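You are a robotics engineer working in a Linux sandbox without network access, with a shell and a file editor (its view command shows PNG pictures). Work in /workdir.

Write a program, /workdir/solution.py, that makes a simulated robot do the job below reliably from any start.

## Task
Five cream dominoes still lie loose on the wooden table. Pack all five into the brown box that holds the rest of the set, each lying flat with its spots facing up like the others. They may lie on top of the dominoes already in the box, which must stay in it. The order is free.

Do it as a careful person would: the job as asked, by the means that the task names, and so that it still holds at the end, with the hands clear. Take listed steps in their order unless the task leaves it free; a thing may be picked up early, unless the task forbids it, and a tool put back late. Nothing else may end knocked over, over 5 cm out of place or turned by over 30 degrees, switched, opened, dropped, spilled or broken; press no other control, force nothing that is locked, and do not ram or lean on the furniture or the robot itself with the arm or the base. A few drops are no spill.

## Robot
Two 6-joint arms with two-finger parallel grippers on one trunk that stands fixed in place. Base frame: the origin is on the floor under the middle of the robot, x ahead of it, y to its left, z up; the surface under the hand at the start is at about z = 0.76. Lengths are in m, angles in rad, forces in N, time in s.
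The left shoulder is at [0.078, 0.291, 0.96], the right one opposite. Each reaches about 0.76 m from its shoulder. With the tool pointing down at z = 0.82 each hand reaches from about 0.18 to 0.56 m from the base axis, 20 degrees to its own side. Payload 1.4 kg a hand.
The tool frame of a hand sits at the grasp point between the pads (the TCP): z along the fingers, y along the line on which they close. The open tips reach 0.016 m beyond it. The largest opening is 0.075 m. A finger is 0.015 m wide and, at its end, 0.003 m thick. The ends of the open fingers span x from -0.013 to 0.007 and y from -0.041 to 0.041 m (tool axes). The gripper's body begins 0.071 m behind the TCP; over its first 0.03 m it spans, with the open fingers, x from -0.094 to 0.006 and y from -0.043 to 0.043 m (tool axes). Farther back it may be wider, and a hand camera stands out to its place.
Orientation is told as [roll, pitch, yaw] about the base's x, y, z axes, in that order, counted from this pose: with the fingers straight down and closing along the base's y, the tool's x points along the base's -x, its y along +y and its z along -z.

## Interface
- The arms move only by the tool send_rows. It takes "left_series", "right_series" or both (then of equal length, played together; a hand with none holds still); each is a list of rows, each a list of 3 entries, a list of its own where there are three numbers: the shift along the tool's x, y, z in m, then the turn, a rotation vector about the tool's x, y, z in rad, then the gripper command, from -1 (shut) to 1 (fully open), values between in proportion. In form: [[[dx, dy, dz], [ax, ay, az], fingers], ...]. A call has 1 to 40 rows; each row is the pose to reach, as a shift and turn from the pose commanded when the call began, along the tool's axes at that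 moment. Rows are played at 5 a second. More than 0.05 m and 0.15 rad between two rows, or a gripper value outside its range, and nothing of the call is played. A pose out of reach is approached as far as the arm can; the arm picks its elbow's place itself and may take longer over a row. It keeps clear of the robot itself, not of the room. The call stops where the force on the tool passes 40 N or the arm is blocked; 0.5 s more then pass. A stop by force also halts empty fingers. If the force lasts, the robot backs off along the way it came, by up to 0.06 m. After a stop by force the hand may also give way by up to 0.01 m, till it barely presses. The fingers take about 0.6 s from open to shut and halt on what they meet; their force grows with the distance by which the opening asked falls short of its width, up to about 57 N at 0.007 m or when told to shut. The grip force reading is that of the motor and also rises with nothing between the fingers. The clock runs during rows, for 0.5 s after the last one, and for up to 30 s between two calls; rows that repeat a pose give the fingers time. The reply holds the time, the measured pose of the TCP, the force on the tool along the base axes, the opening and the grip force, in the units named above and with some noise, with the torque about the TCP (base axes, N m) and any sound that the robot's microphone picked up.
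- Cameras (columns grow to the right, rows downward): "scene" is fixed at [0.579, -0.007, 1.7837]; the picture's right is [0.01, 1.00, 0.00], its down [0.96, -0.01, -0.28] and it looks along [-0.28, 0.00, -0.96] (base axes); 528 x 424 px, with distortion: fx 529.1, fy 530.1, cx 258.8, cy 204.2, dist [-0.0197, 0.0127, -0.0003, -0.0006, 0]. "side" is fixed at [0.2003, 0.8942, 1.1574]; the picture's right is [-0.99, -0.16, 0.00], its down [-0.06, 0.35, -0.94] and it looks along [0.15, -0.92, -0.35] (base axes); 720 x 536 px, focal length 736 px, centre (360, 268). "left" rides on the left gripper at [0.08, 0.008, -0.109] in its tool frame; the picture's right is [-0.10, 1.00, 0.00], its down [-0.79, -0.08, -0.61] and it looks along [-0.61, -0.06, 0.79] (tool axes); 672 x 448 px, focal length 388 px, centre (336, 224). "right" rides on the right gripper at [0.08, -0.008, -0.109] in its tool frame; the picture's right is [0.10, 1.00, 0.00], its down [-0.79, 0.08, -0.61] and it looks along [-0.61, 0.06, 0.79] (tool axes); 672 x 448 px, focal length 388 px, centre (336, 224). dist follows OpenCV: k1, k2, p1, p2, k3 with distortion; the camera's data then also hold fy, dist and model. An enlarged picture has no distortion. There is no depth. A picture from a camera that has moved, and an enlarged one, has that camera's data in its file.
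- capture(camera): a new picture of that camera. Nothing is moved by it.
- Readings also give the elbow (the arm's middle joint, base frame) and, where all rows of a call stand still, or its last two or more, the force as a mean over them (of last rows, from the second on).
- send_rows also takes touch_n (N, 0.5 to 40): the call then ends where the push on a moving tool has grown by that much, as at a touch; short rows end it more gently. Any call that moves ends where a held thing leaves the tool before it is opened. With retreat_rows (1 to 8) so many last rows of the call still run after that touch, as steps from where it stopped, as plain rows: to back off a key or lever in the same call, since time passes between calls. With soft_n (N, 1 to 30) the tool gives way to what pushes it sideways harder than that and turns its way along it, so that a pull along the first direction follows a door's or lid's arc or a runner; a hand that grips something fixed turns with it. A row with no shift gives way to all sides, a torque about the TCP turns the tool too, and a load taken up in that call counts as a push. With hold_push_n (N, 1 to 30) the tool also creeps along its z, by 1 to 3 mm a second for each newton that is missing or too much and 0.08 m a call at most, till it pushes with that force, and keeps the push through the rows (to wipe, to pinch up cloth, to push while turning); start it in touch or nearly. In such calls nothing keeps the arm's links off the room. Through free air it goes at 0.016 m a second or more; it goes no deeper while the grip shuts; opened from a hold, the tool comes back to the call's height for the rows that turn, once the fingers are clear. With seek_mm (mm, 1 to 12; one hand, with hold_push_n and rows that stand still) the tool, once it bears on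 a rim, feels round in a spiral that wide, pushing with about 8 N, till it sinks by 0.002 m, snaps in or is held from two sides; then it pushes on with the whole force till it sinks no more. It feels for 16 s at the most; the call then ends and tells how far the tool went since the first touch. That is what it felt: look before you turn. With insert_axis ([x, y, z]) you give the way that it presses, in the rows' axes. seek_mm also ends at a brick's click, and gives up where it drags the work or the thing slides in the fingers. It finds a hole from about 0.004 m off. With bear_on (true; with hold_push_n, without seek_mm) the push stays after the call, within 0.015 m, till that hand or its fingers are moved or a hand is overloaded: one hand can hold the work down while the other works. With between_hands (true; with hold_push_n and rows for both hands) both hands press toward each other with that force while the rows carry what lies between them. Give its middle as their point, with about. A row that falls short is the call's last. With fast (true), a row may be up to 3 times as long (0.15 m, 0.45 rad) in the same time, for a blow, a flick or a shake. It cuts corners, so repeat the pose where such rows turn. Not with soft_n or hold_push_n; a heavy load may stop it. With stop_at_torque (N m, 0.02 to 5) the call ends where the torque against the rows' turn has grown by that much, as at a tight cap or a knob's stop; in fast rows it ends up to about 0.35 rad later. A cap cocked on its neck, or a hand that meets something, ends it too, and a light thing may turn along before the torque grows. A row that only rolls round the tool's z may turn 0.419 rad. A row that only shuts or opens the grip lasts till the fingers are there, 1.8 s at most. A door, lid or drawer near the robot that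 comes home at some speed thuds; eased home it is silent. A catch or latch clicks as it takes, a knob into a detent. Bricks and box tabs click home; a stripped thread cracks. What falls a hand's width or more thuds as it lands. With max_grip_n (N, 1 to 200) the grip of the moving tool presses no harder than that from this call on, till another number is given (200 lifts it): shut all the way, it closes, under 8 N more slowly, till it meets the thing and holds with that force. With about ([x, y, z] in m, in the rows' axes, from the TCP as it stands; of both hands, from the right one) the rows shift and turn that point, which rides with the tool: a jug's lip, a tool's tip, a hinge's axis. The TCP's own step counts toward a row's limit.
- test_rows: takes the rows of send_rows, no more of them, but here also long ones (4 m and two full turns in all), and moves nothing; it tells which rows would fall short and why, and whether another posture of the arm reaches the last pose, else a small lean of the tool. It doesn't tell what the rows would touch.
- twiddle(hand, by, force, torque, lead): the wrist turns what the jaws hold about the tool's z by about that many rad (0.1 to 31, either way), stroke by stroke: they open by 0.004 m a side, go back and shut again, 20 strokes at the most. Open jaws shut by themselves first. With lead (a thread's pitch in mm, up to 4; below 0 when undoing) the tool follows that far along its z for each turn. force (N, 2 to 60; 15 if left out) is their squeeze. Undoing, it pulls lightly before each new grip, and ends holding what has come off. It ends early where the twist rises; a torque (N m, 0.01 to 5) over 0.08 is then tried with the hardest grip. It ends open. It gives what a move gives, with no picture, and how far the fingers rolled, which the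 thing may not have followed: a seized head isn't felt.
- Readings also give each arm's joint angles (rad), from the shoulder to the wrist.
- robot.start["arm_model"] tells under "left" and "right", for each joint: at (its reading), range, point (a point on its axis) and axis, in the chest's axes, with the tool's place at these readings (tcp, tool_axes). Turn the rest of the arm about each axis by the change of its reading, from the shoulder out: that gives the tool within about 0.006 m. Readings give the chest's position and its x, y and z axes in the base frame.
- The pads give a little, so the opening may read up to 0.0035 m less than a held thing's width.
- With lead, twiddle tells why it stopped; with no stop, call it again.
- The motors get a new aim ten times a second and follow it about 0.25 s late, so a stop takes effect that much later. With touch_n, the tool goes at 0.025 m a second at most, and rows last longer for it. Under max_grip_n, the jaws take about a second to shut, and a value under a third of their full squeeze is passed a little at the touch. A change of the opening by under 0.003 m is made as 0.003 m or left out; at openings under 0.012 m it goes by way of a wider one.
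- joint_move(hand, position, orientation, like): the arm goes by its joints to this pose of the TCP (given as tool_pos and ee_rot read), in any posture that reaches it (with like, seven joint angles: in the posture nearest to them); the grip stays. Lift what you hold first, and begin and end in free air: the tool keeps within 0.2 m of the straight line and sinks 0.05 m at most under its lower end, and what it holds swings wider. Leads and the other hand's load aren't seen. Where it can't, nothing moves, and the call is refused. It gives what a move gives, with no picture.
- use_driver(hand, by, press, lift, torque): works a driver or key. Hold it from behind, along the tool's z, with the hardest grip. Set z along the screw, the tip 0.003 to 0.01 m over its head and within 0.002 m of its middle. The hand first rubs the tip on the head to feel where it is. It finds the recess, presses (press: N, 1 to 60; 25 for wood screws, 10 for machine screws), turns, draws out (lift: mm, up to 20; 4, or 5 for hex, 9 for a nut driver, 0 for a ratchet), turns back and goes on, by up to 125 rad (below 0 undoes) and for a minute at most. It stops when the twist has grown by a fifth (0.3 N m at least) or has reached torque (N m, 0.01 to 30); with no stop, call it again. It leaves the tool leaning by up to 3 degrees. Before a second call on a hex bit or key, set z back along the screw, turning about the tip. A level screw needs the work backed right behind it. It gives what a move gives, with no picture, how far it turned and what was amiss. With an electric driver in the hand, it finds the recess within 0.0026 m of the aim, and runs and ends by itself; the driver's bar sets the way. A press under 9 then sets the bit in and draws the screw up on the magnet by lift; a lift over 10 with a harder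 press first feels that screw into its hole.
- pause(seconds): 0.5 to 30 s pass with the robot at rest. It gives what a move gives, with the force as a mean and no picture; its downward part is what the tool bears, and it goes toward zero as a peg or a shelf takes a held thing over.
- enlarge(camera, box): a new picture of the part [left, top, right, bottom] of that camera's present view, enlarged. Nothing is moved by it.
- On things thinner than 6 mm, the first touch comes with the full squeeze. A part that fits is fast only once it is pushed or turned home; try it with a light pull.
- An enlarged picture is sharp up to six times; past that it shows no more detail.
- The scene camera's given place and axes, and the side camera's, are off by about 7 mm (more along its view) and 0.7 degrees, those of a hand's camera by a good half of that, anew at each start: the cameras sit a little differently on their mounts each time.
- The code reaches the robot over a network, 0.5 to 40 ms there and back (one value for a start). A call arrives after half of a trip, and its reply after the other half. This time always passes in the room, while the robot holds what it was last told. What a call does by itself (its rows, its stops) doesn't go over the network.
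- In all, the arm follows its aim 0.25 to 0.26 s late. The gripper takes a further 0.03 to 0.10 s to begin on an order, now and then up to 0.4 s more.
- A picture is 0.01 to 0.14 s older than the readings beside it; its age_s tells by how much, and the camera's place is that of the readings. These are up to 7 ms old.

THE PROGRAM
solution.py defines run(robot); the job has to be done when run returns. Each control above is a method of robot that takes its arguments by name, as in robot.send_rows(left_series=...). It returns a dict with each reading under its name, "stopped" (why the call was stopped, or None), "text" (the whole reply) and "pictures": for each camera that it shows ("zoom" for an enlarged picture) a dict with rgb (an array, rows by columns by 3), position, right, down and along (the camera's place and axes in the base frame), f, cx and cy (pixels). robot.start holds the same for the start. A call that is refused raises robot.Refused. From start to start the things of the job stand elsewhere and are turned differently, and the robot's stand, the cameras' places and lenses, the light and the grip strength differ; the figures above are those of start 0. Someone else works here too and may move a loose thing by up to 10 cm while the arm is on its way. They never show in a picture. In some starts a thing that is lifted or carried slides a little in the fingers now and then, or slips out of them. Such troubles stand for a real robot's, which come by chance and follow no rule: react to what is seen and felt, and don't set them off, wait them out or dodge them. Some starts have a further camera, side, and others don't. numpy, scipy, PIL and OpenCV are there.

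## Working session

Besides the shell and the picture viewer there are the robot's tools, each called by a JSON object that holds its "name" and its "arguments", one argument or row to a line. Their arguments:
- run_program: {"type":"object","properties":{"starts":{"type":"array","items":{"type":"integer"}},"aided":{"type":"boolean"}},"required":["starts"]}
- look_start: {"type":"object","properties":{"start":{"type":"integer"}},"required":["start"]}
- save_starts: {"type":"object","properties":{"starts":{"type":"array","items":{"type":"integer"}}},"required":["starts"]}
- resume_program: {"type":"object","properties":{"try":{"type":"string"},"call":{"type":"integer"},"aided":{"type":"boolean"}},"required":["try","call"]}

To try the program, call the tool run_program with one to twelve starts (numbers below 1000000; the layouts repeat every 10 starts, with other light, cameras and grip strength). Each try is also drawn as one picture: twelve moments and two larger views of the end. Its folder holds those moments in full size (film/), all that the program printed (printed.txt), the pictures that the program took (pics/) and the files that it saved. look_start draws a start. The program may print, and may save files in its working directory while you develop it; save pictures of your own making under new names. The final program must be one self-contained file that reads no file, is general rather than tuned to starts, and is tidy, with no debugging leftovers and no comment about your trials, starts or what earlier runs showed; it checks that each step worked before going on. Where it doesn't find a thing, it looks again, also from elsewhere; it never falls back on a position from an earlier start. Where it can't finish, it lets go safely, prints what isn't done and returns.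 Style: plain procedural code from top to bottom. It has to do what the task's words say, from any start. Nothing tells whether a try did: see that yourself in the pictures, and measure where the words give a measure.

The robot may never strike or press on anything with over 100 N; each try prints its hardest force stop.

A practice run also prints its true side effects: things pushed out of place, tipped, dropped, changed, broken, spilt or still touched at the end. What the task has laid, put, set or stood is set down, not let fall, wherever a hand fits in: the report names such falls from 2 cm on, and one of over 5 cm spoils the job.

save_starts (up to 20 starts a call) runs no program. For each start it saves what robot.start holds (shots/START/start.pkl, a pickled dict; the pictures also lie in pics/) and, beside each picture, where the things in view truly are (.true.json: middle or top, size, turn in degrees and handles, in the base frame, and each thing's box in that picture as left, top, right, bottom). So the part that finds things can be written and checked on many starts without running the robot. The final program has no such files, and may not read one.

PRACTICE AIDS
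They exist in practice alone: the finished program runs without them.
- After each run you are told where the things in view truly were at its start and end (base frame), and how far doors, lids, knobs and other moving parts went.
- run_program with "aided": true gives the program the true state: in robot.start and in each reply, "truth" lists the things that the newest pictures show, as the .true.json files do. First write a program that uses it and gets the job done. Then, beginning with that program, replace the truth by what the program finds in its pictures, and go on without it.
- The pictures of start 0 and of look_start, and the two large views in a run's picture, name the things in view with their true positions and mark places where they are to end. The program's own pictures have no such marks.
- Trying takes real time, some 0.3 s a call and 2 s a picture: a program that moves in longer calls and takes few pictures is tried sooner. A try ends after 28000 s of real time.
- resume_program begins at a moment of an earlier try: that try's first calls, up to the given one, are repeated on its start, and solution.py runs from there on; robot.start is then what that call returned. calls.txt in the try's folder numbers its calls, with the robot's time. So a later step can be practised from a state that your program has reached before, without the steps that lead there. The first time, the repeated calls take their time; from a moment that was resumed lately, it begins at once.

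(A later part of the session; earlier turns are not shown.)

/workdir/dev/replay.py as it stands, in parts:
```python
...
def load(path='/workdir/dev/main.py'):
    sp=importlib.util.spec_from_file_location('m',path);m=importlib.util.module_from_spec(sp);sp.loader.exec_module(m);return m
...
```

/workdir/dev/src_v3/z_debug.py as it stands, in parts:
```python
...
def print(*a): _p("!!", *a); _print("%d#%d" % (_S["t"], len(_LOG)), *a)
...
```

{"name": "run_program", "arguments": {
  "starts": [75,76,77,78,79,80,81,82,83,84,93,103]
}}

```text
start 75: the program ran to its end; ended at 344 s after 215 calls; force stops 0; side effects: none; picture: runs/032_start75/film.png
truly, at the start (base frame, m): double nine domino middle [0.28, -0.122, 0.765], turned -124.0 degrees; domino box top [0.41, 0.077, 0.764], turned -89.0 degrees; nine six domino middle [0.555, -0.192, 0.765], turned 91.0 degrees; six three domino middle [0.563, 0.115, 0.765], turned -150.0 degrees; eight three domino middle [0.33, 0.392, 0.765], turned -17.0 degrees; eight one domino middle [0.338, 0.292, 0.765], turned 98.0 degrees; seven blank domino middle [0.392, 0.184, 0.779], turned -89.0 degrees; seven six domino middle [0.357, 0.184, 0.779], turned -89.0 degrees; double five domino middle [0.425, 0.185, 0.779], turned -89.0 degrees; four two domino middle [0.391, 0.185, 0.769], turned -89.0 degrees; nine two domino middle [0.358, 0.184, 0.769], turned -89.0 degrees; double one domino middle [0.426, 0.185, 0.769], turned -89.0 degrees; four three domino middle [0.392, 0.131, 0.779], turned -89.0 degrees; eight five domino middle [0.358, 0.131, 0.779], turned -89.0 degrees; five one domino middle [0.46, 0.186, 0.769], turned -89.0 degrees; four blank domino middle [0.426, 0.132, 0.779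], turned -89.0 degrees
truly, at the end (base frame, m): double nine domino middle [0.397, -0.03, 0.789], turned -89.0 degrees; domino box top [0.41, 0.077, 0.764], turned -89.0 degrees; nine six domino middle [0.36, 0.024, 0.789], turned 91.0 degrees; six three domino middle [0.394, 0.132, 0.789], turned 91.0 degrees; eight three domino middle [0.426, 0.185, 0.789], turned -89.0 degrees; eight one domino middle [0.426, 0.077, 0.789], turned 91.0 degrees
All five dominoes are packed.

start 76: the program ran to its end; ended at 405 s after 231 calls; force stops 0; side effects: none; picture: runs/032_start76/film.png
truly, at the start (base frame, m): double nine domino middle [0.272, -0.285, 0.765], turned -104.0 degrees; domino box top [0.432, -0.024, 0.764], turned 73.0 degrees; nine six domino middle [0.438, -0.285, 0.765], turned 158.0 degrees; six three domino middle [0.598, -0.09, 0.765], turned 7.0 degrees; eight three domino middle [0.49, 0.248, 0.765], turned 10.0 degrees; eight one domino middle [0.269, 0.323, 0.765], turned 11.0 degrees; double five domino middle [0.385, -0.122, 0.779], turned 73.0 degrees; seven blank domino middle [0.416, -0.132, 0.779], turned 73.0 degrees; five one domino middle [0.351, -0.112, 0.769], turned 73.0 degrees; double one domino middle [0.384, -0.122, 0.769], turned 73.0 degrees; four two domino middle [0.417, -0.132, 0.769], turned 73.0 degrees; seven six domino middle [0.45, -0.142, 0.779], turned 73.0 degrees; nine two domino middle [0.449, -0.142, 0.769], turned 73.0 degrees; four blank domino middle [0.4, -0.071, 0.779], turned 73.0 degrees; four three domino middle [0.433, -0.081, 0.779], turned 73.0 degrees; five four domino middle [0.4, -0.071, 0.769], turned 73.0 degrees
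truly, at the end (base frame, m): double nine domino middle [0.416, -0.131, 0.789], turned -107.0 degrees; domino box top [0.432, -0.024, 0.764], turned 73.0 degrees; nine six domino middle [0.399, -0.071, 0.789], turned -107.0 degrees; six three domino middle [0.447, -0.027, 0.789], turned 73.0 degrees; eight three domino middle [0.431, 0.032, 0.789], turned -107.0 degrees; eight one domino middle [0.48, 0.074, 0.789], turned -107.0 degrees
Setback: the domino has gone
All five dominoes are packed.

start 77: the program ran to its end; ended at 311 s after 197 calls; force stops 0; side effects: none; picture: runs/032_start77/film.png
truly, at the start (base frame, m): double nine domino middle [0.289, -0.164, 0.765], turned -3.0 degrees; domino box top [0.351, 0.069, 0.764], turned -148.0 degrees; nine six domino middle [0.496, -0.177, 0.765], turned 54.0 degrees; six three domino middle [0.593, 0.097, 0.765], turned 131.0 degrees; eight three domino middle [0.367, 0.274, 0.765], turned -2.0 degrees; eight one domino middle [0.384, 0.366, 0.765], turned 155.0 degrees; nine one domino middle [0.286, -0.032, 0.769], turned -148.0 degrees; double six domino middle [0.332, -0.003, 0.769], turned -148.0 degrees; double three domino middle [0.315, 0.026, 0.779], turned -148.0 degrees; eight blank domino middle [0.269, -0.003, 0.769], turned -148.0 degrees; five three domino middle [0.314, 0.026, 0.769], turned -148.0 degrees; nine four domino middle [0.25, 0.026, 0.779], turned -148.0 degrees; nine three domino middle [0.378, 0.026, 0.769], turned -148.0 degrees; six five domino middle [0.296, 0.055, 0.779], turned -148.0 degrees; eight four domino middle [0.36, 0.054, 0.779], turned -148.0 degrees; eight six domino middle [0.25, 0.026, 0.769], turned -148.0 degrees
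truly, at the end (base frame, m): double nine domino middle [0.314, 0.026, 0.789], turned 32.0 degrees; domino box top [0.351, 0.069, 0.764], turned -148.0 degrees; nine six domino middle [0.248, 0.026, 0.789], turned 32.0 degrees; six three domino middle [0.342, 0.082, 0.789], turned -148.0 degrees; eight three domino middle [0.406, 0.082, 0.789], turned 32.0 degrees; eight one domino middle [0.433, 0.14, 0.789], turned -148.0 degrees
Setback: the domino has gone
All five dominoes are packed.

start 78: the program ran to its end; ended at 344 s after 192 calls; force stops 0; side effects: none; picture: runs/032_start78/film.png
truly, at the start (base frame, m): double nine domino middle [0.314, -0.221, 0.765], turned -28.0 degrees; domino box top [0.547, 0.048, 0.764], turned 14.0 degrees; nine six domino middle [0.398, -0.294, 0.765], turned -164.0 degrees; six three domino middle [0.568, -0.142, 0.765], turned 169.0 degrees; eight three domino middle [0.478, 0.363, 0.765], turned 102.0 degrees; eight one domino middle [0.322, 0.254, 0.765], turned 124.0 degrees; seven six domino middle [0.454, -0.027, 0.779], turned 14.0 degrees; nine two domino middle [0.454, -0.027, 0.769], turned 14.0 degrees; seven blank domino middle [0.446, 0.007, 0.779], turned 14.0 degrees; four two domino middle [0.446, 0.006, 0.769], turned 14.0 degrees; five one domino middle [0.43, 0.072, 0.769], turned 14.0 degrees; double five domino middle [0.438, 0.039, 0.779], turned 14.0 degrees; double one domino middle [0.438, 0.039, 0.769], turned 14.0 degrees; eight five domino middle [0.506, -0.014, 0.779], turned 14.0 degrees; double four domino middle [0.507, -0.014, 0.769], turned 14.0 degrees; four three domino middle [0.498, 0.018, 0.779], turned 14.0 degrees
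truly, at the end (base frame, m): double nine domino middle [0.596, 0.078, 0.789], turned 14.0 degrees; domino box top [0.547, 0.048, 0.764], turned 14.0 degrees; nine six domino middle [0.454, -0.026, 0.789], turned -166.0 degrees; six three domino middle [0.558, -0.002, 0.789], turned -166.0 degrees; eight three domino middle [0.497, 0.019, 0.789], turned -166.0 degrees; eight one domino middle [0.437, 0.039, 0.789], turned -166.0 degrees
All five dominoes are packed.

start 79: the program ran to its end; ended at 264 s after 176 calls; force stops 0; side effects: none; picture: runs/032_start79/film.png
truly, at the start (base frame, m): double nine domino middle [0.336, -0.395, 0.765], turned 156.0 degrees; domino box top [0.386, 0.016, 0.764], turned 11.0 degrees; nine six domino middle [0.328, -0.303, 0.765], turned 6.0 degrees; six three domino middle [0.532, -0.18, 0.765], turned -67.0 degrees; eight three domino middle [0.519, 0.2, 0.765], turned -136.0 degrees; eight one domino middle [0.24, 0.226, 0.765], turned -122.0 degrees; double five domino middle [0.277, 0.011, 0.779], turned 11.0 degrees; five one domino middle [0.27, 0.045, 0.769], turned 11.0 degrees; four blank domino middle [0.33, 0.022, 0.779], turned 11.0 degrees; double one domino middle [0.277, 0.012, 0.769], turned 11.0 degrees; three blank domino middle [0.323, 0.056, 0.769], turned 11.0 degrees; seven blank domino middle [0.284, -0.022, 0.779], turned 11.0 degrees; five four domino middle [0.33, 0.022, 0.769], turned 11.0 degrees; four three domino middle [0.336, -0.012, 0.779], turned 11.0 degrees; four two domino middle [0.284, -0.022, 0.769], turned 11.0 degrees; eight two domino middle [0.336, -0.012, 0.769], turned 11.0 degrees
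truly, at the end (base frame, m): double nine domino middle [0.278, 0.012, 0.789], turned -169.0 degrees; domino box top [0.386, 0.016, 0.764], turned 11.0 degrees; nine six domino middle [0.335, -0.012, 0.789], turned 11.0 degrees; six three domino middle [0.397, -0.032, 0.789], turned 11.0 degrees; eight three domino middle [0.292, -0.055, 0.789], turned -169.0 degrees; eight one domino middle [0.384, 0.033, 0.789], turned -169.0 degrees
All five dominoes are packed.

start 80: the program ran to its end; ended at 321 s after 191 calls; force stops 0; side effects: none; picture: runs/032_start80/film.png
truly, at the start (base frame, m): double nine domino middle [0.292, -0.307, 0.765], turned -77.0 degrees; domino box top [0.369, 0.031, 0.764], turned -80.0 degrees; nine six domino middle [0.521, -0.163, 0.765], turned -122.0 degrees; six three domino middle [0.536, 0.132, 0.765], turned 149.0 degrees; eight three domino middle [0.413, 0.37, 0.765], turned -47.0 degrees; eight one domino middle [0.351, 0.235, 0.765], turned 89.0 degrees; nine seven domino middle [0.337, -0.084, 0.779], turned -80.0 degrees; nine four domino middle [0.371, -0.079, 0.779], turned -80.0 degrees; seven two domino middle [0.328, -0.031, 0.779], turned -80.0 degrees; double seven domino middle [0.337, -0.084, 0.769], turned -80.0 degrees; six five domino middle [0.362, -0.025, 0.779], turned -80.0 degrees; eight six domino middle [0.37, -0.079, 0.769], turned -80.0 degrees; nine eight domino middle [0.328, -0.03, 0.769], turned -80.0 degrees; nine five domino middle [0.361, -0.025, 0.769], turned -80.0 degrees; double three domino middle [0.395, -0.019, 0.779], turned -80.0 degrees; eight blank domino middle [0.404, -0.072, 0.769], turned -80.0 degrees
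truly, at the end (base frame, m): double nine domino middle [0.369, -0.079, 0.789], turned 100.0 degrees; domino box top [0.369, 0.031, 0.764], turned -80.0 degrees; nine six domino middle [0.352, 0.028, 0.789], turned -80.0 degrees; six three domino middle [0.375, 0.087, 0.789], turned 100.0 degrees; eight three domino middle [0.396, -0.02, 0.789], turned -80.0 degrees; eight one domino middle [0.332, 0.135, 0.789], turned 100.0 degrees
All five dominoes are packed.

start 81: the program ran to its end; ended at 287 s after 170 calls; force stops 0; side effects: none; picture: runs/032_start81/film.png
truly, at the start (base frame, m): double nine domino middle [0.286, -0.291, 0.765], turned 75.0 degrees; domino box top [0.348, 0.048, 0.764], turned 41.0 degrees; nine six domino middle [0.413, -0.304, 0.765], turned 108.0 degrees; six three domino middle [0.6, -0.02, 0.765], turned 161.0 degrees; eight three domino middle [0.41, 0.404, 0.765], turned -59.0 degrees; eight one domino middle [0.331, 0.393, 0.765], turned 144.0 degrees; nine one domino middle [0.395, 0.158, 0.769], turned 41.0 degrees; seven six domino middle [0.301, -0.061, 0.779], turned 41.0 degrees; seven blank domino middle [0.278, -0.035, 0.779], turned 41.0 degrees; eight blank domino middle [0.418, 0.132, 0.769], turned 41.0 degrees; double five domino middle [0.256, -0.011, 0.779], turned 41.0 degrees; double six domino middle [0.355, 0.122, 0.769], turned 41.0 degrees; nine two domino middle [0.3, -0.061, 0.769], turned 41.0 degrees; four two domino middle [0.278, -0.036, 0.769], turned 41.0 degrees; eight five domino middle [0.341, -0.026, 0.779], turned 41.0 degrees; four three domino middle [0.318, -0.001, 0.779], turned 41.0 degrees
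truly, at the end (base frame, m): double nine domino middle [0.358, 0.035, 0.789], turned 42.0 degrees; domino box top [0.348, 0.048, 0.764], turned 41.0 degrees; nine six domino middle [0.296, 0.025, 0.789], turned -139.0 degrees; six three domino middle [0.342, -0.026, 0.789], turned -139.0 degrees; eight three domino middle [0.376, 0.097, 0.789], turned 41.0 degrees; eight one domino middle [0.441, 0.105, 0.789], turned -139.0 degrees
All five dominoes are packed.

start 82: the program ran to its end; ended at 286 s after 169 calls; force stops 0; side effects: none; picture: runs/032_start82/film.png
truly, at the start (base frame, m): double nine domino middle [0.321, -0.281, 0.765], turned 63.0 degrees; domino box top [0.404, 0.083, 0.764], turned -88.0 degrees; nine six domino middle [0.582, -0.114, 0.765], turned -51.0 degrees; six three domino middle [0.573, 0.089, 0.765], turned -125.0 degrees; eight three domino middle [0.504, 0.277, 0.765], turned -40.0 degrees; eight one domino middle [0.314, 0.431, 0.765], turned -23.0 degrees; nine seven domino middle [0.357, -0.027, 0.779], turned -88.0 degrees; seven six domino middle [0.349, 0.189, 0.779], turned -88.0 degrees; double seven domino middle [0.357, -0.026, 0.769], turned -88.0 degrees; seven two domino middle [0.355, 0.027, 0.779], turned -88.0 degrees; eight five domino middle [0.351, 0.136, 0.779], turned -88.0 degrees; nine two domino middle [0.35, 0.189, 0.769], turned -88.0 degrees; nine four domino middle [0.391, -0.026, 0.779], turned -88.0 degrees; seven blank domino middle [0.384, 0.19, 0.779], turned -88.0 degrees; nine eight domino middle [0.355, 0.028, 0.769], turned -88.0 degrees; double four domino middle [0.351, 0.135, 0.769], turned -88.0 degrees
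truly, at the end (base frame, m): double nine domino middle [0.424, 0.031, 0.789], turned 92.0 degrees; domino box top [0.404, 0.083, 0.764], turned -88.0 degrees; nine six domino middle [0.355, 0.028, 0.789], turned -88.0 degrees; six three domino middle [0.351, 0.136, 0.789], turned -88.0 degrees; eight three domino middle [0.418, 0.136, 0.789], turned -88.0 degrees; eight one domino middle [0.389, -0.03, 0.789], turned -88.0 degrees; seven six domino middle [0.349, 0.189, 0.779], turned -88.0 degrees; nine two domino middle [0.35, 0.189, 0.769], turned -88.0 degrees; seven blank domino middle [0.384, 0.19, 0.779], turned -88.0 degrees; four two domino middle [0.383, 0.19, 0.769], turned -88.0 degrees
All five dominoes are packed.

start 83: the program ran to its end; ended at 304 s after 203 calls; force stops 0; side effects: none; picture: runs/032_start83/film.png
truly, at the start (base frame, m): double nine domino middle [0.383, -0.364, 0.765], turned 163.0 degrees; domino box top [0.404, -0.019, 0.764], turned -51.0 degrees; nine six domino middle [0.476, -0.345, 0.765], turned -17.0 degrees; six three domino middle [0.656, -0.008, 0.765], turned -8.0 degrees; eight three domino middle [0.374, 0.312, 0.765], turned 92.0 degrees; eight one domino middle [0.289, 0.297, 0.765], turned 8.0 degrees; double five domino middle [0.349, 0.075, 0.779], turned -51.0 degrees; seven blank domino middle [0.323, 0.054, 0.779], turned -51.0 degrees; seven six domino middle [0.296, 0.032, 0.779], turned -51.0 degrees; double one domino middle [0.349, 0.076, 0.769], turned -51.0 degrees; four two domino middle [0.323, 0.054, 0.769], turned -51.0 degrees; five one domino middle [0.375, 0.097, 0.769], turned -51.0 degrees; four blank domino middle [0.383, 0.034, 0.779], turned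 -51.0 degrees; nine two domino middle [0.297, 0.033, 0.769], turned -51.0 degrees; four three domino middle [0.356, 0.012, 0.779], turned -51.0 degrees; eight five domino middle [0.33, -0.009, 0.779], turned -51.0 degrees
truly, at the end (base frame, m): double nine domino middle [0.451, -0.048, 0.789], turned 129.0 degrees; domino box top [0.404, -0.019, 0.764], turned -51.0 degrees; nine six domino middle [0.456, -0.115, 0.789], turned -51.0 degrees; six three domino middle [0.324, 0.053, 0.789], turned -51.0 degrees; eight three domino middle [0.388, -0.03, 0.789], turned -51.0 degrees; eight one domino middle [0.383, 0.035, 0.789], turned -51.0 degrees
All five dominoes are packed.

start 84: the program ran to its end; ended at 308 s after 186 calls; force stops 0; side effects: none; picture: runs/032_start84/film.png
truly, at the start (base frame, m): double nine domino middle [0.417, -0.194, 0.765], turned -116.0 degrees; domino box top [0.415, 0.048, 0.764], turned 57.0 degrees; nine six domino middle [0.563, -0.281, 0.765], turned 25.0 degrees; six three domino middle [0.65, -0.131, 0.765], turned 174.0 degrees; eight three domino middle [0.453, 0.317, 0.765], turned 119.0 degrees; eight one domino middle [0.352, 0.371, 0.765], turned -113.0 degrees; nine three domino middle [0.372, 0.076, 0.769], turned 57.0 degrees; eight four domino middle [0.401, 0.058, 0.779], turned 57.0 degrees; double six domino middle [0.401, 0.121, 0.769], turned 57.0 degrees; three blank domino middle [0.343, 0.031, 0.769], turned 57.0 degrees; double three domino middle [0.43, 0.103, 0.779], turned 57.0 degrees; four blank domino middle [0.372, 0.012, 0.779], turned 57.0 degrees; two one domino middle [0.401, 0.057, 0.769], turned 57.0 degrees; five three domino middle [0.43, 0.102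, 0.769], turned 57.0 degrees; five four domino middle [0.372, 0.012, 0.769], turned 57.0 degrees; nine one domino middle [0.43, 0.167, 0.769], turned 57.0 degrees
truly, at the end (base frame, m): double nine domino middle [0.342, -0.034, 0.789], turned -123.0 degrees; domino box top [0.415, 0.048, 0.764], turned 57.0 degrees; nine six domino middle [0.4, -0.006, 0.789], turned 57.0 degrees; six three domino middle [0.487, 0.066, 0.789], turned -123.0 degrees; eight three domino middle [0.4, 0.057, 0.789], turned 57.0 degrees; eight one domino middle [0.488, 0.131, 0.789], turned -123.0 degrees
Setback: the domino has gone
All five dominoes are packed.

start 93: the program ran to its end; ended at 294 s after 189 calls; force stops 0; side effects: none; picture: runs/032_start93/film.png
truly, at the start (base frame, m): double nine domino middle [0.383, -0.364, 0.765], turned 163.0 degrees; domino box top [0.404, -0.019, 0.764], turned -51.0 degrees; nine six domino middle [0.476, -0.345, 0.765], turned -17.0 degrees; six three domino middle [0.656, -0.008, 0.765], turned -8.0 degrees; eight three domino middle [0.374, 0.312, 0.765], turned 92.0 degrees; eight one domino middle [0.289, 0.297, 0.765], turned 8.0 degrees; seven six domino middle [0.296, 0.032, 0.779], turned -51.0 degrees; seven blank domino middle [0.323, 0.054, 0.779], turned -51.0 degrees; nine two domino middle [0.297, 0.033, 0.769], turned -51.0 degrees; double five domino middle [0.349, 0.075, 0.779], turned -51.0 degrees; four two domino middle [0.323, 0.054, 0.769], turned -51.0 degrees; seven two domino middle [0.398, -0.094, 0.779], turned -51.0 degrees; six one domino middle [0.364, -0.051, 0.779], turned -51.0 degrees; double one domino middle [0.349, 0.076, 0.769], turned -51.0 degrees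; eight five domino middle [0.33, -0.009, 0.779], turned -51.0 degrees; four three domino middle [0.356, 0.012, 0.779], turned -51.0 degrees
truly, at the end (base frame, m): double nine domino middle [0.451, -0.05, 0.789], turned 129.0 degrees; domino box top [0.404, -0.019, 0.764], turned -51.0 degrees; nine six domino middle [0.457, -0.114, 0.789], turned -51.0 degrees; six three domino middle [0.39, -0.03, 0.789], turned -52.0 degrees; eight three domino middle [0.324, 0.053, 0.789], turned -51.0 degrees; eight one domino middle [0.382, 0.033, 0.789], turned -51.0 degrees
Setback: the domino has gone
All five dominoes are packed.

start 103: the program ran to its end; ended at 318 s after 224 calls; force stops 0; side effects: none; picture: runs/032_start103/film.png
truly, at the start (base frame, m): double nine domino middle [0.383, -0.364, 0.765], turned 163.0 degrees; domino box top [0.404, -0.019, 0.764], turned -51.0 degrees; nine six domino middle [0.476, -0.345, 0.765], turned -17.0 degrees; six three domino middle [0.656, -0.008, 0.765], turned -8.0 degrees; eight three domino middle [0.374, 0.312, 0.765], turned 92.0 degrees; eight one domino middle [0.289, 0.297, 0.765], turned 8.0 degrees; double five domino middle [0.349, 0.075, 0.779], turned -51.0 degrees; seven blank domino middle [0.323, 0.054, 0.779], turned -51.0 degrees; double one domino middle [0.349, 0.076, 0.769], turned -51.0 degrees; five one domino middle [0.375, 0.097, 0.769], turned -51.0 degrees; four two domino middle [0.323, 0.054, 0.769], turned -51.0 degrees; seven six domino middle [0.296, 0.032, 0.779], turned -51.0 degrees; nine two domino middle [0.297, 0.033, 0.769], turned -51.0 degrees; four blank domino middle [0.383, 0.034, 0.779], turned -51.0 degrees; four three domino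 middle [0.356, 0.012, 0.779], turned -51.0 degrees; five four domino middle [0.383, 0.034, 0.769], turned -51.0 degrees
truly, at the end (base frame, m): double nine domino middle [0.451, -0.05, 0.789], turned 129.0 degrees; domino box top [0.404, -0.019, 0.764], turned -51.0 degrees; nine six domino middle [0.461, -0.112, 0.789], turned -49.0 degrees; six three domino middle [0.388, -0.034, 0.789], turned -51.0 degrees; eight three domino middle [0.325, 0.054, 0.789], turned 129.0 degrees; eight one domino middle [0.382, 0.035, 0.789], turned -51.0 degrees
Setback: the domino has gone
All five dominoes are packed.
```

View /workdir/runs/032_start103/film.png

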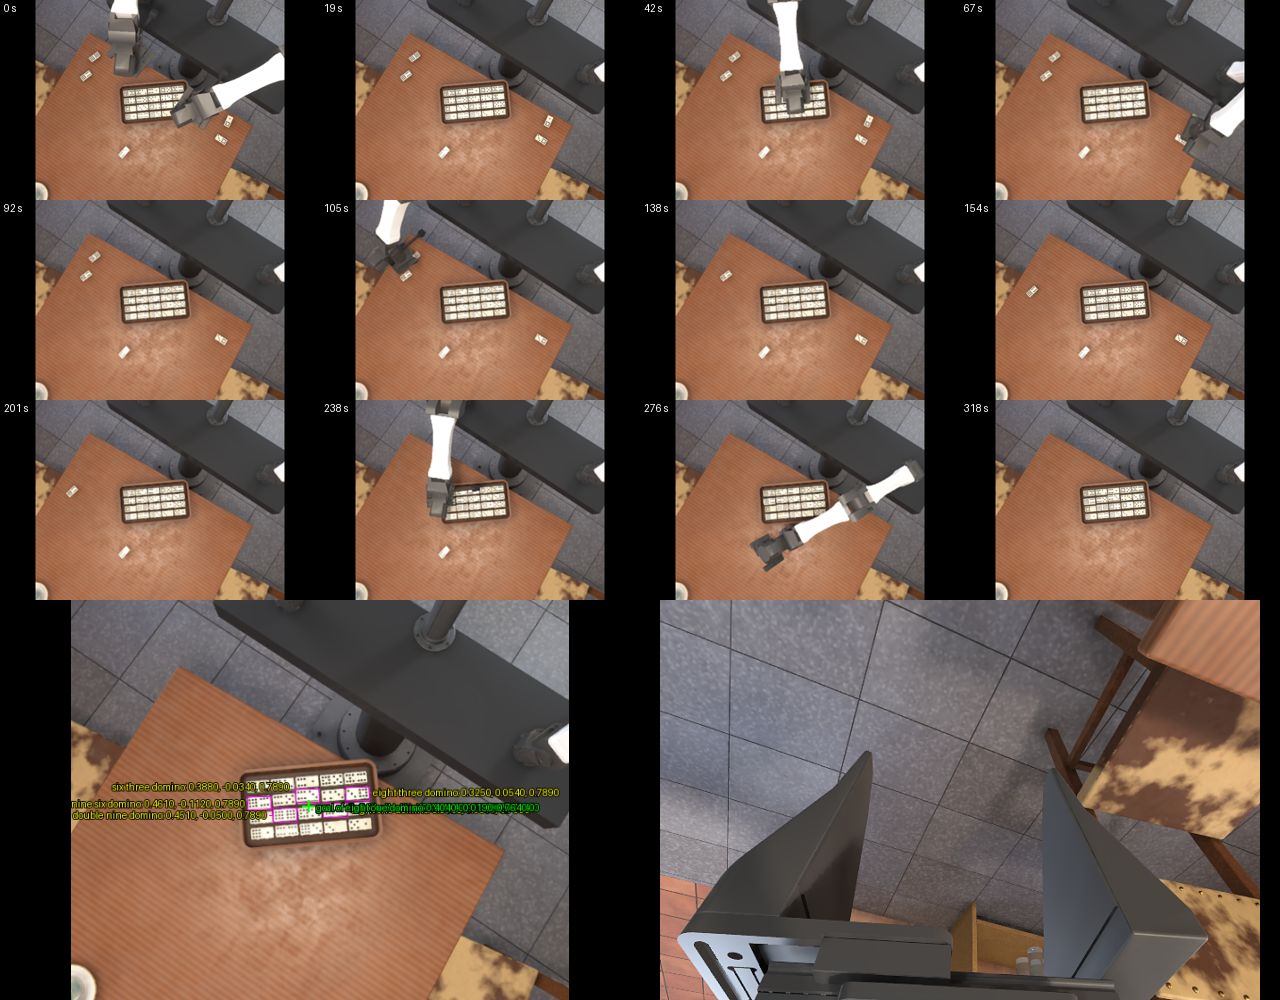

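```bash
cd /workdir/runs; ls 032_start103 032_start103/film; ls 032_start103/pics | tail -8; cat 032_start103/printed.txt; tail -5 032_start103/calls.txt
```

```text
032_start103:
calls.txt
film
film.png
pics
printed.txt
solution.py

032_start103/film:
00_0s.png
01_19s.png
02_42s.png
03_67s.png
04_92s.png
05_105s.png
06_138s.png
07_154s.png
08_201s.png
09_238s.png
10_276s.png
11_318s.png
253_zoom.json
253_zoom.png
254_zoom.json
254_zoom.png
255_zoom.json
255_zoom.png
256_zoom.json
256_zoom.png
Setback: the domino has gone
All five dominoes are packed.
220 315.8 s capture
221 316.0 s enlarge
222 316.9 s enlarge
223 318.1 s enlarge
224 318.2 s enlarge
```

```bash
cd /workdir/dev && cat > ends.py <<'EOF'
import sys, glob, os, json, cv2, numpy as np
tiles=[]
runs=sorted(glob.glob('/workdir/runs/%s_start*'%sys.argv[1]), key=lambda p:int(p.split('start')[-1]))
for r in runs:
    z=sorted(glob.glob(r+'/pics/*_zoom.json'), key=lambda p:int(os.path.basename(p).split('_')[0]))
    # the box close-ups are the widest views: smallest focal length among the last ones
    last=z[-8:]
    fs=[json.load(open(p)) for p in last]
    f=np.array([d.get('f') or d.get('fx') for d in fs],float)
    k=max(i for i in range(len(last)) if f[i]<1.35*f.min())
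    im=cv2.imread(last[k].replace('.json','.png'))
    h,w=im.shape[:2]; s=min(h,w); c=int(0.44*s)
    im=im[h//2-c:h//2+c, w//2-c:w//2+c]
    im=cv2.resize(im,(440,440),interpolation=cv2.INTER_AREA)
    cv2.putText(im,r.split('_')[-1]+' '+os.path.basename(last[k])[:3],(4,18),0,0.6,(0,255,255),2)
    tiles.append(im)
while len(tiles)%4: tiles.append(np.zeros_like(tiles[0]))
cv2.imwrite('a.png',np.vstack([np.hstack(tiles[i:i+4]) for i in range(0,len(tiles),4)]))
EOF
python3 ends.py 032
```

```text
(no output)
```

View /workdir/dev/a.png

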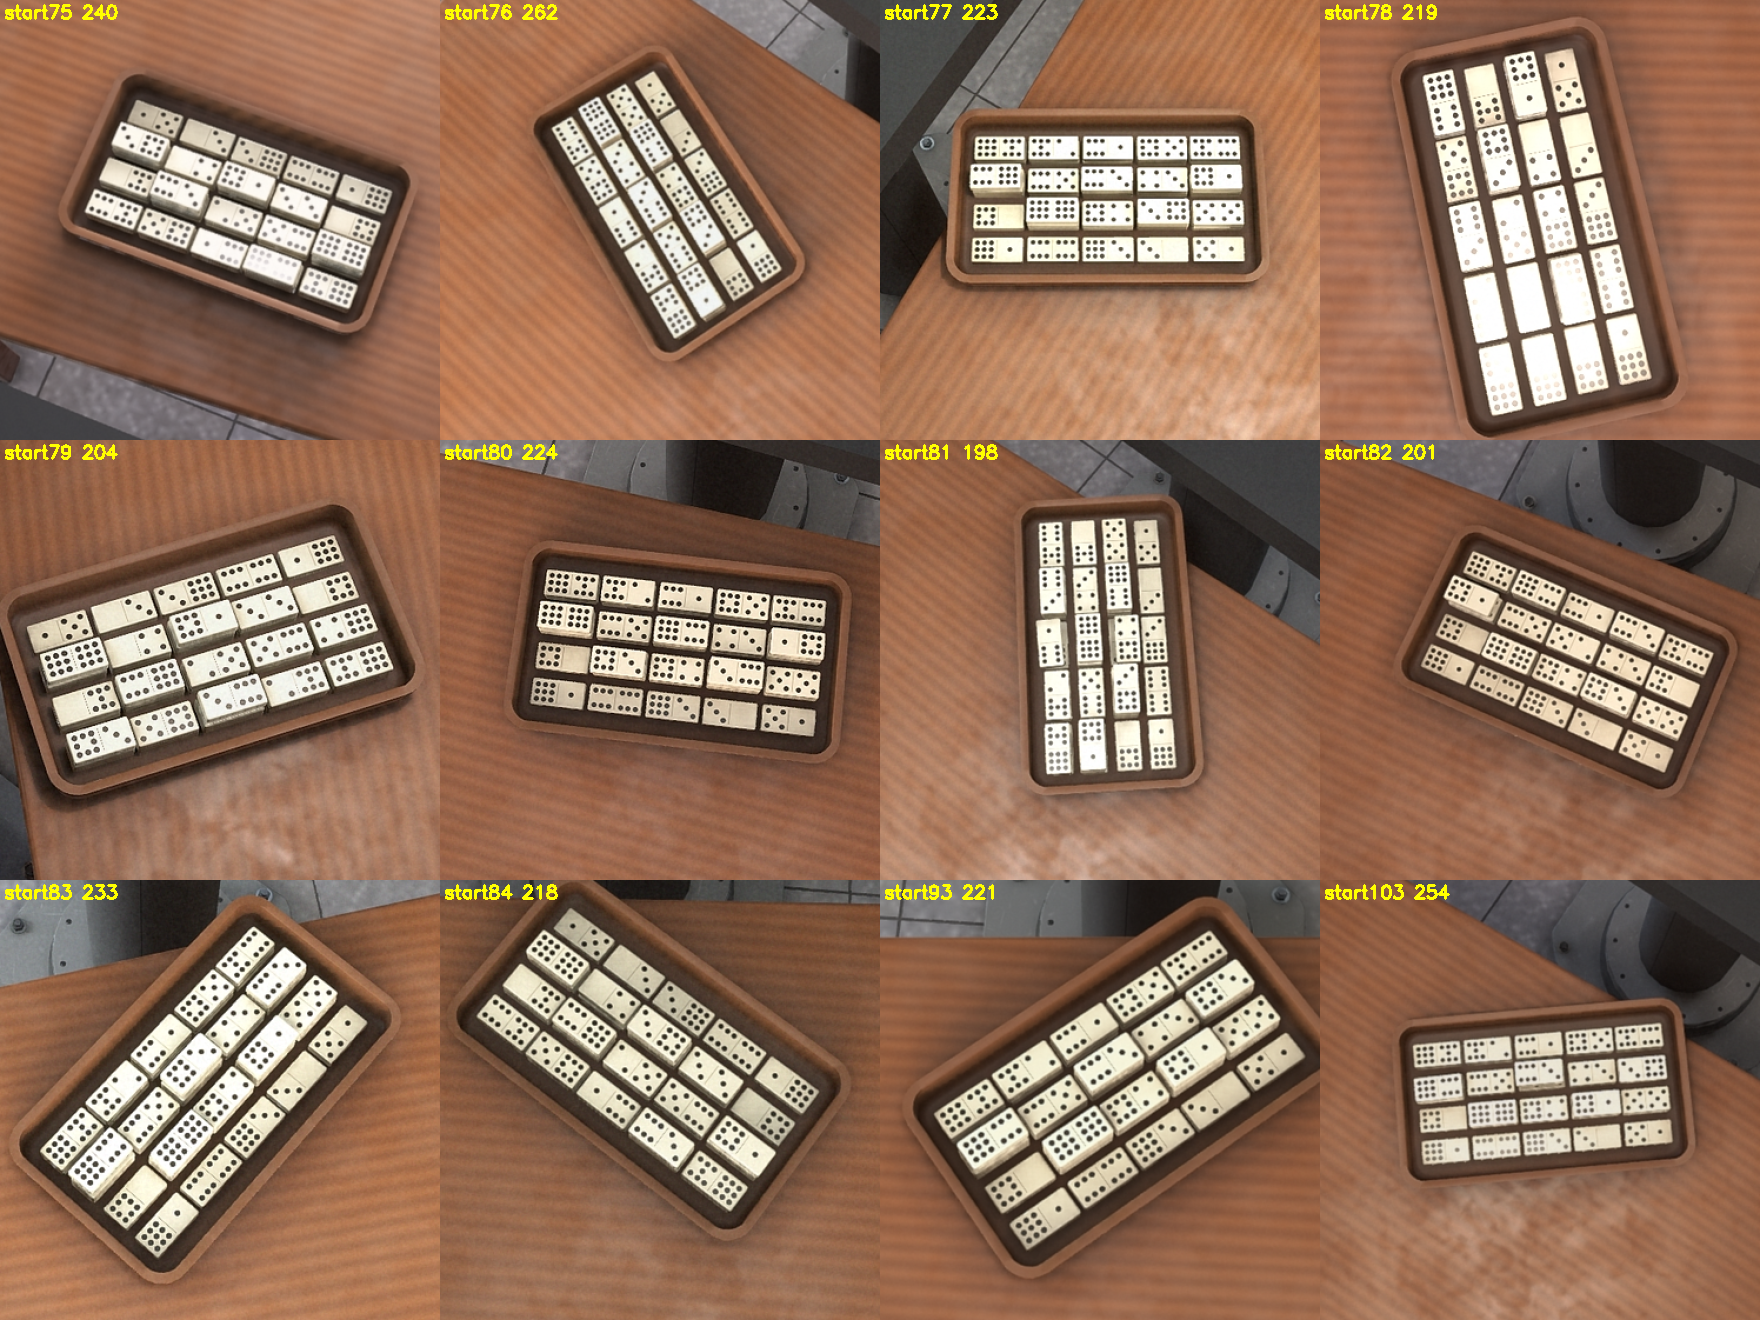

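```bash
cd /workdir/runs/032_start78/pics && ls | grep -E "(left|right).png" | sort -n | tail -12 && python3 - <<'EOF'
import glob,os,cv2,numpy as np
fs=sorted([p for p in glob.glob('*.png') if 'left' in p or 'right' in p], key=lambda p:int(p.split('_')[0]))
sel=[[p for p in fs if 'left' in p][-1],[p for p in fs if 'right' in p][-1]]
cv2.imwrite('/workdir/dev/a.png',np.hstack([cv2.imread(p) for p in sel])); print(sel)
EOF
```

```text
174_right.png
181_left.png
188_left.png
190_left.png
192_left.png
194_left.png
198_left.png
201_left.png
205_left.png
211_left.png
215_left.png
221_left.png
['221_left.png', '174_right.png']
```

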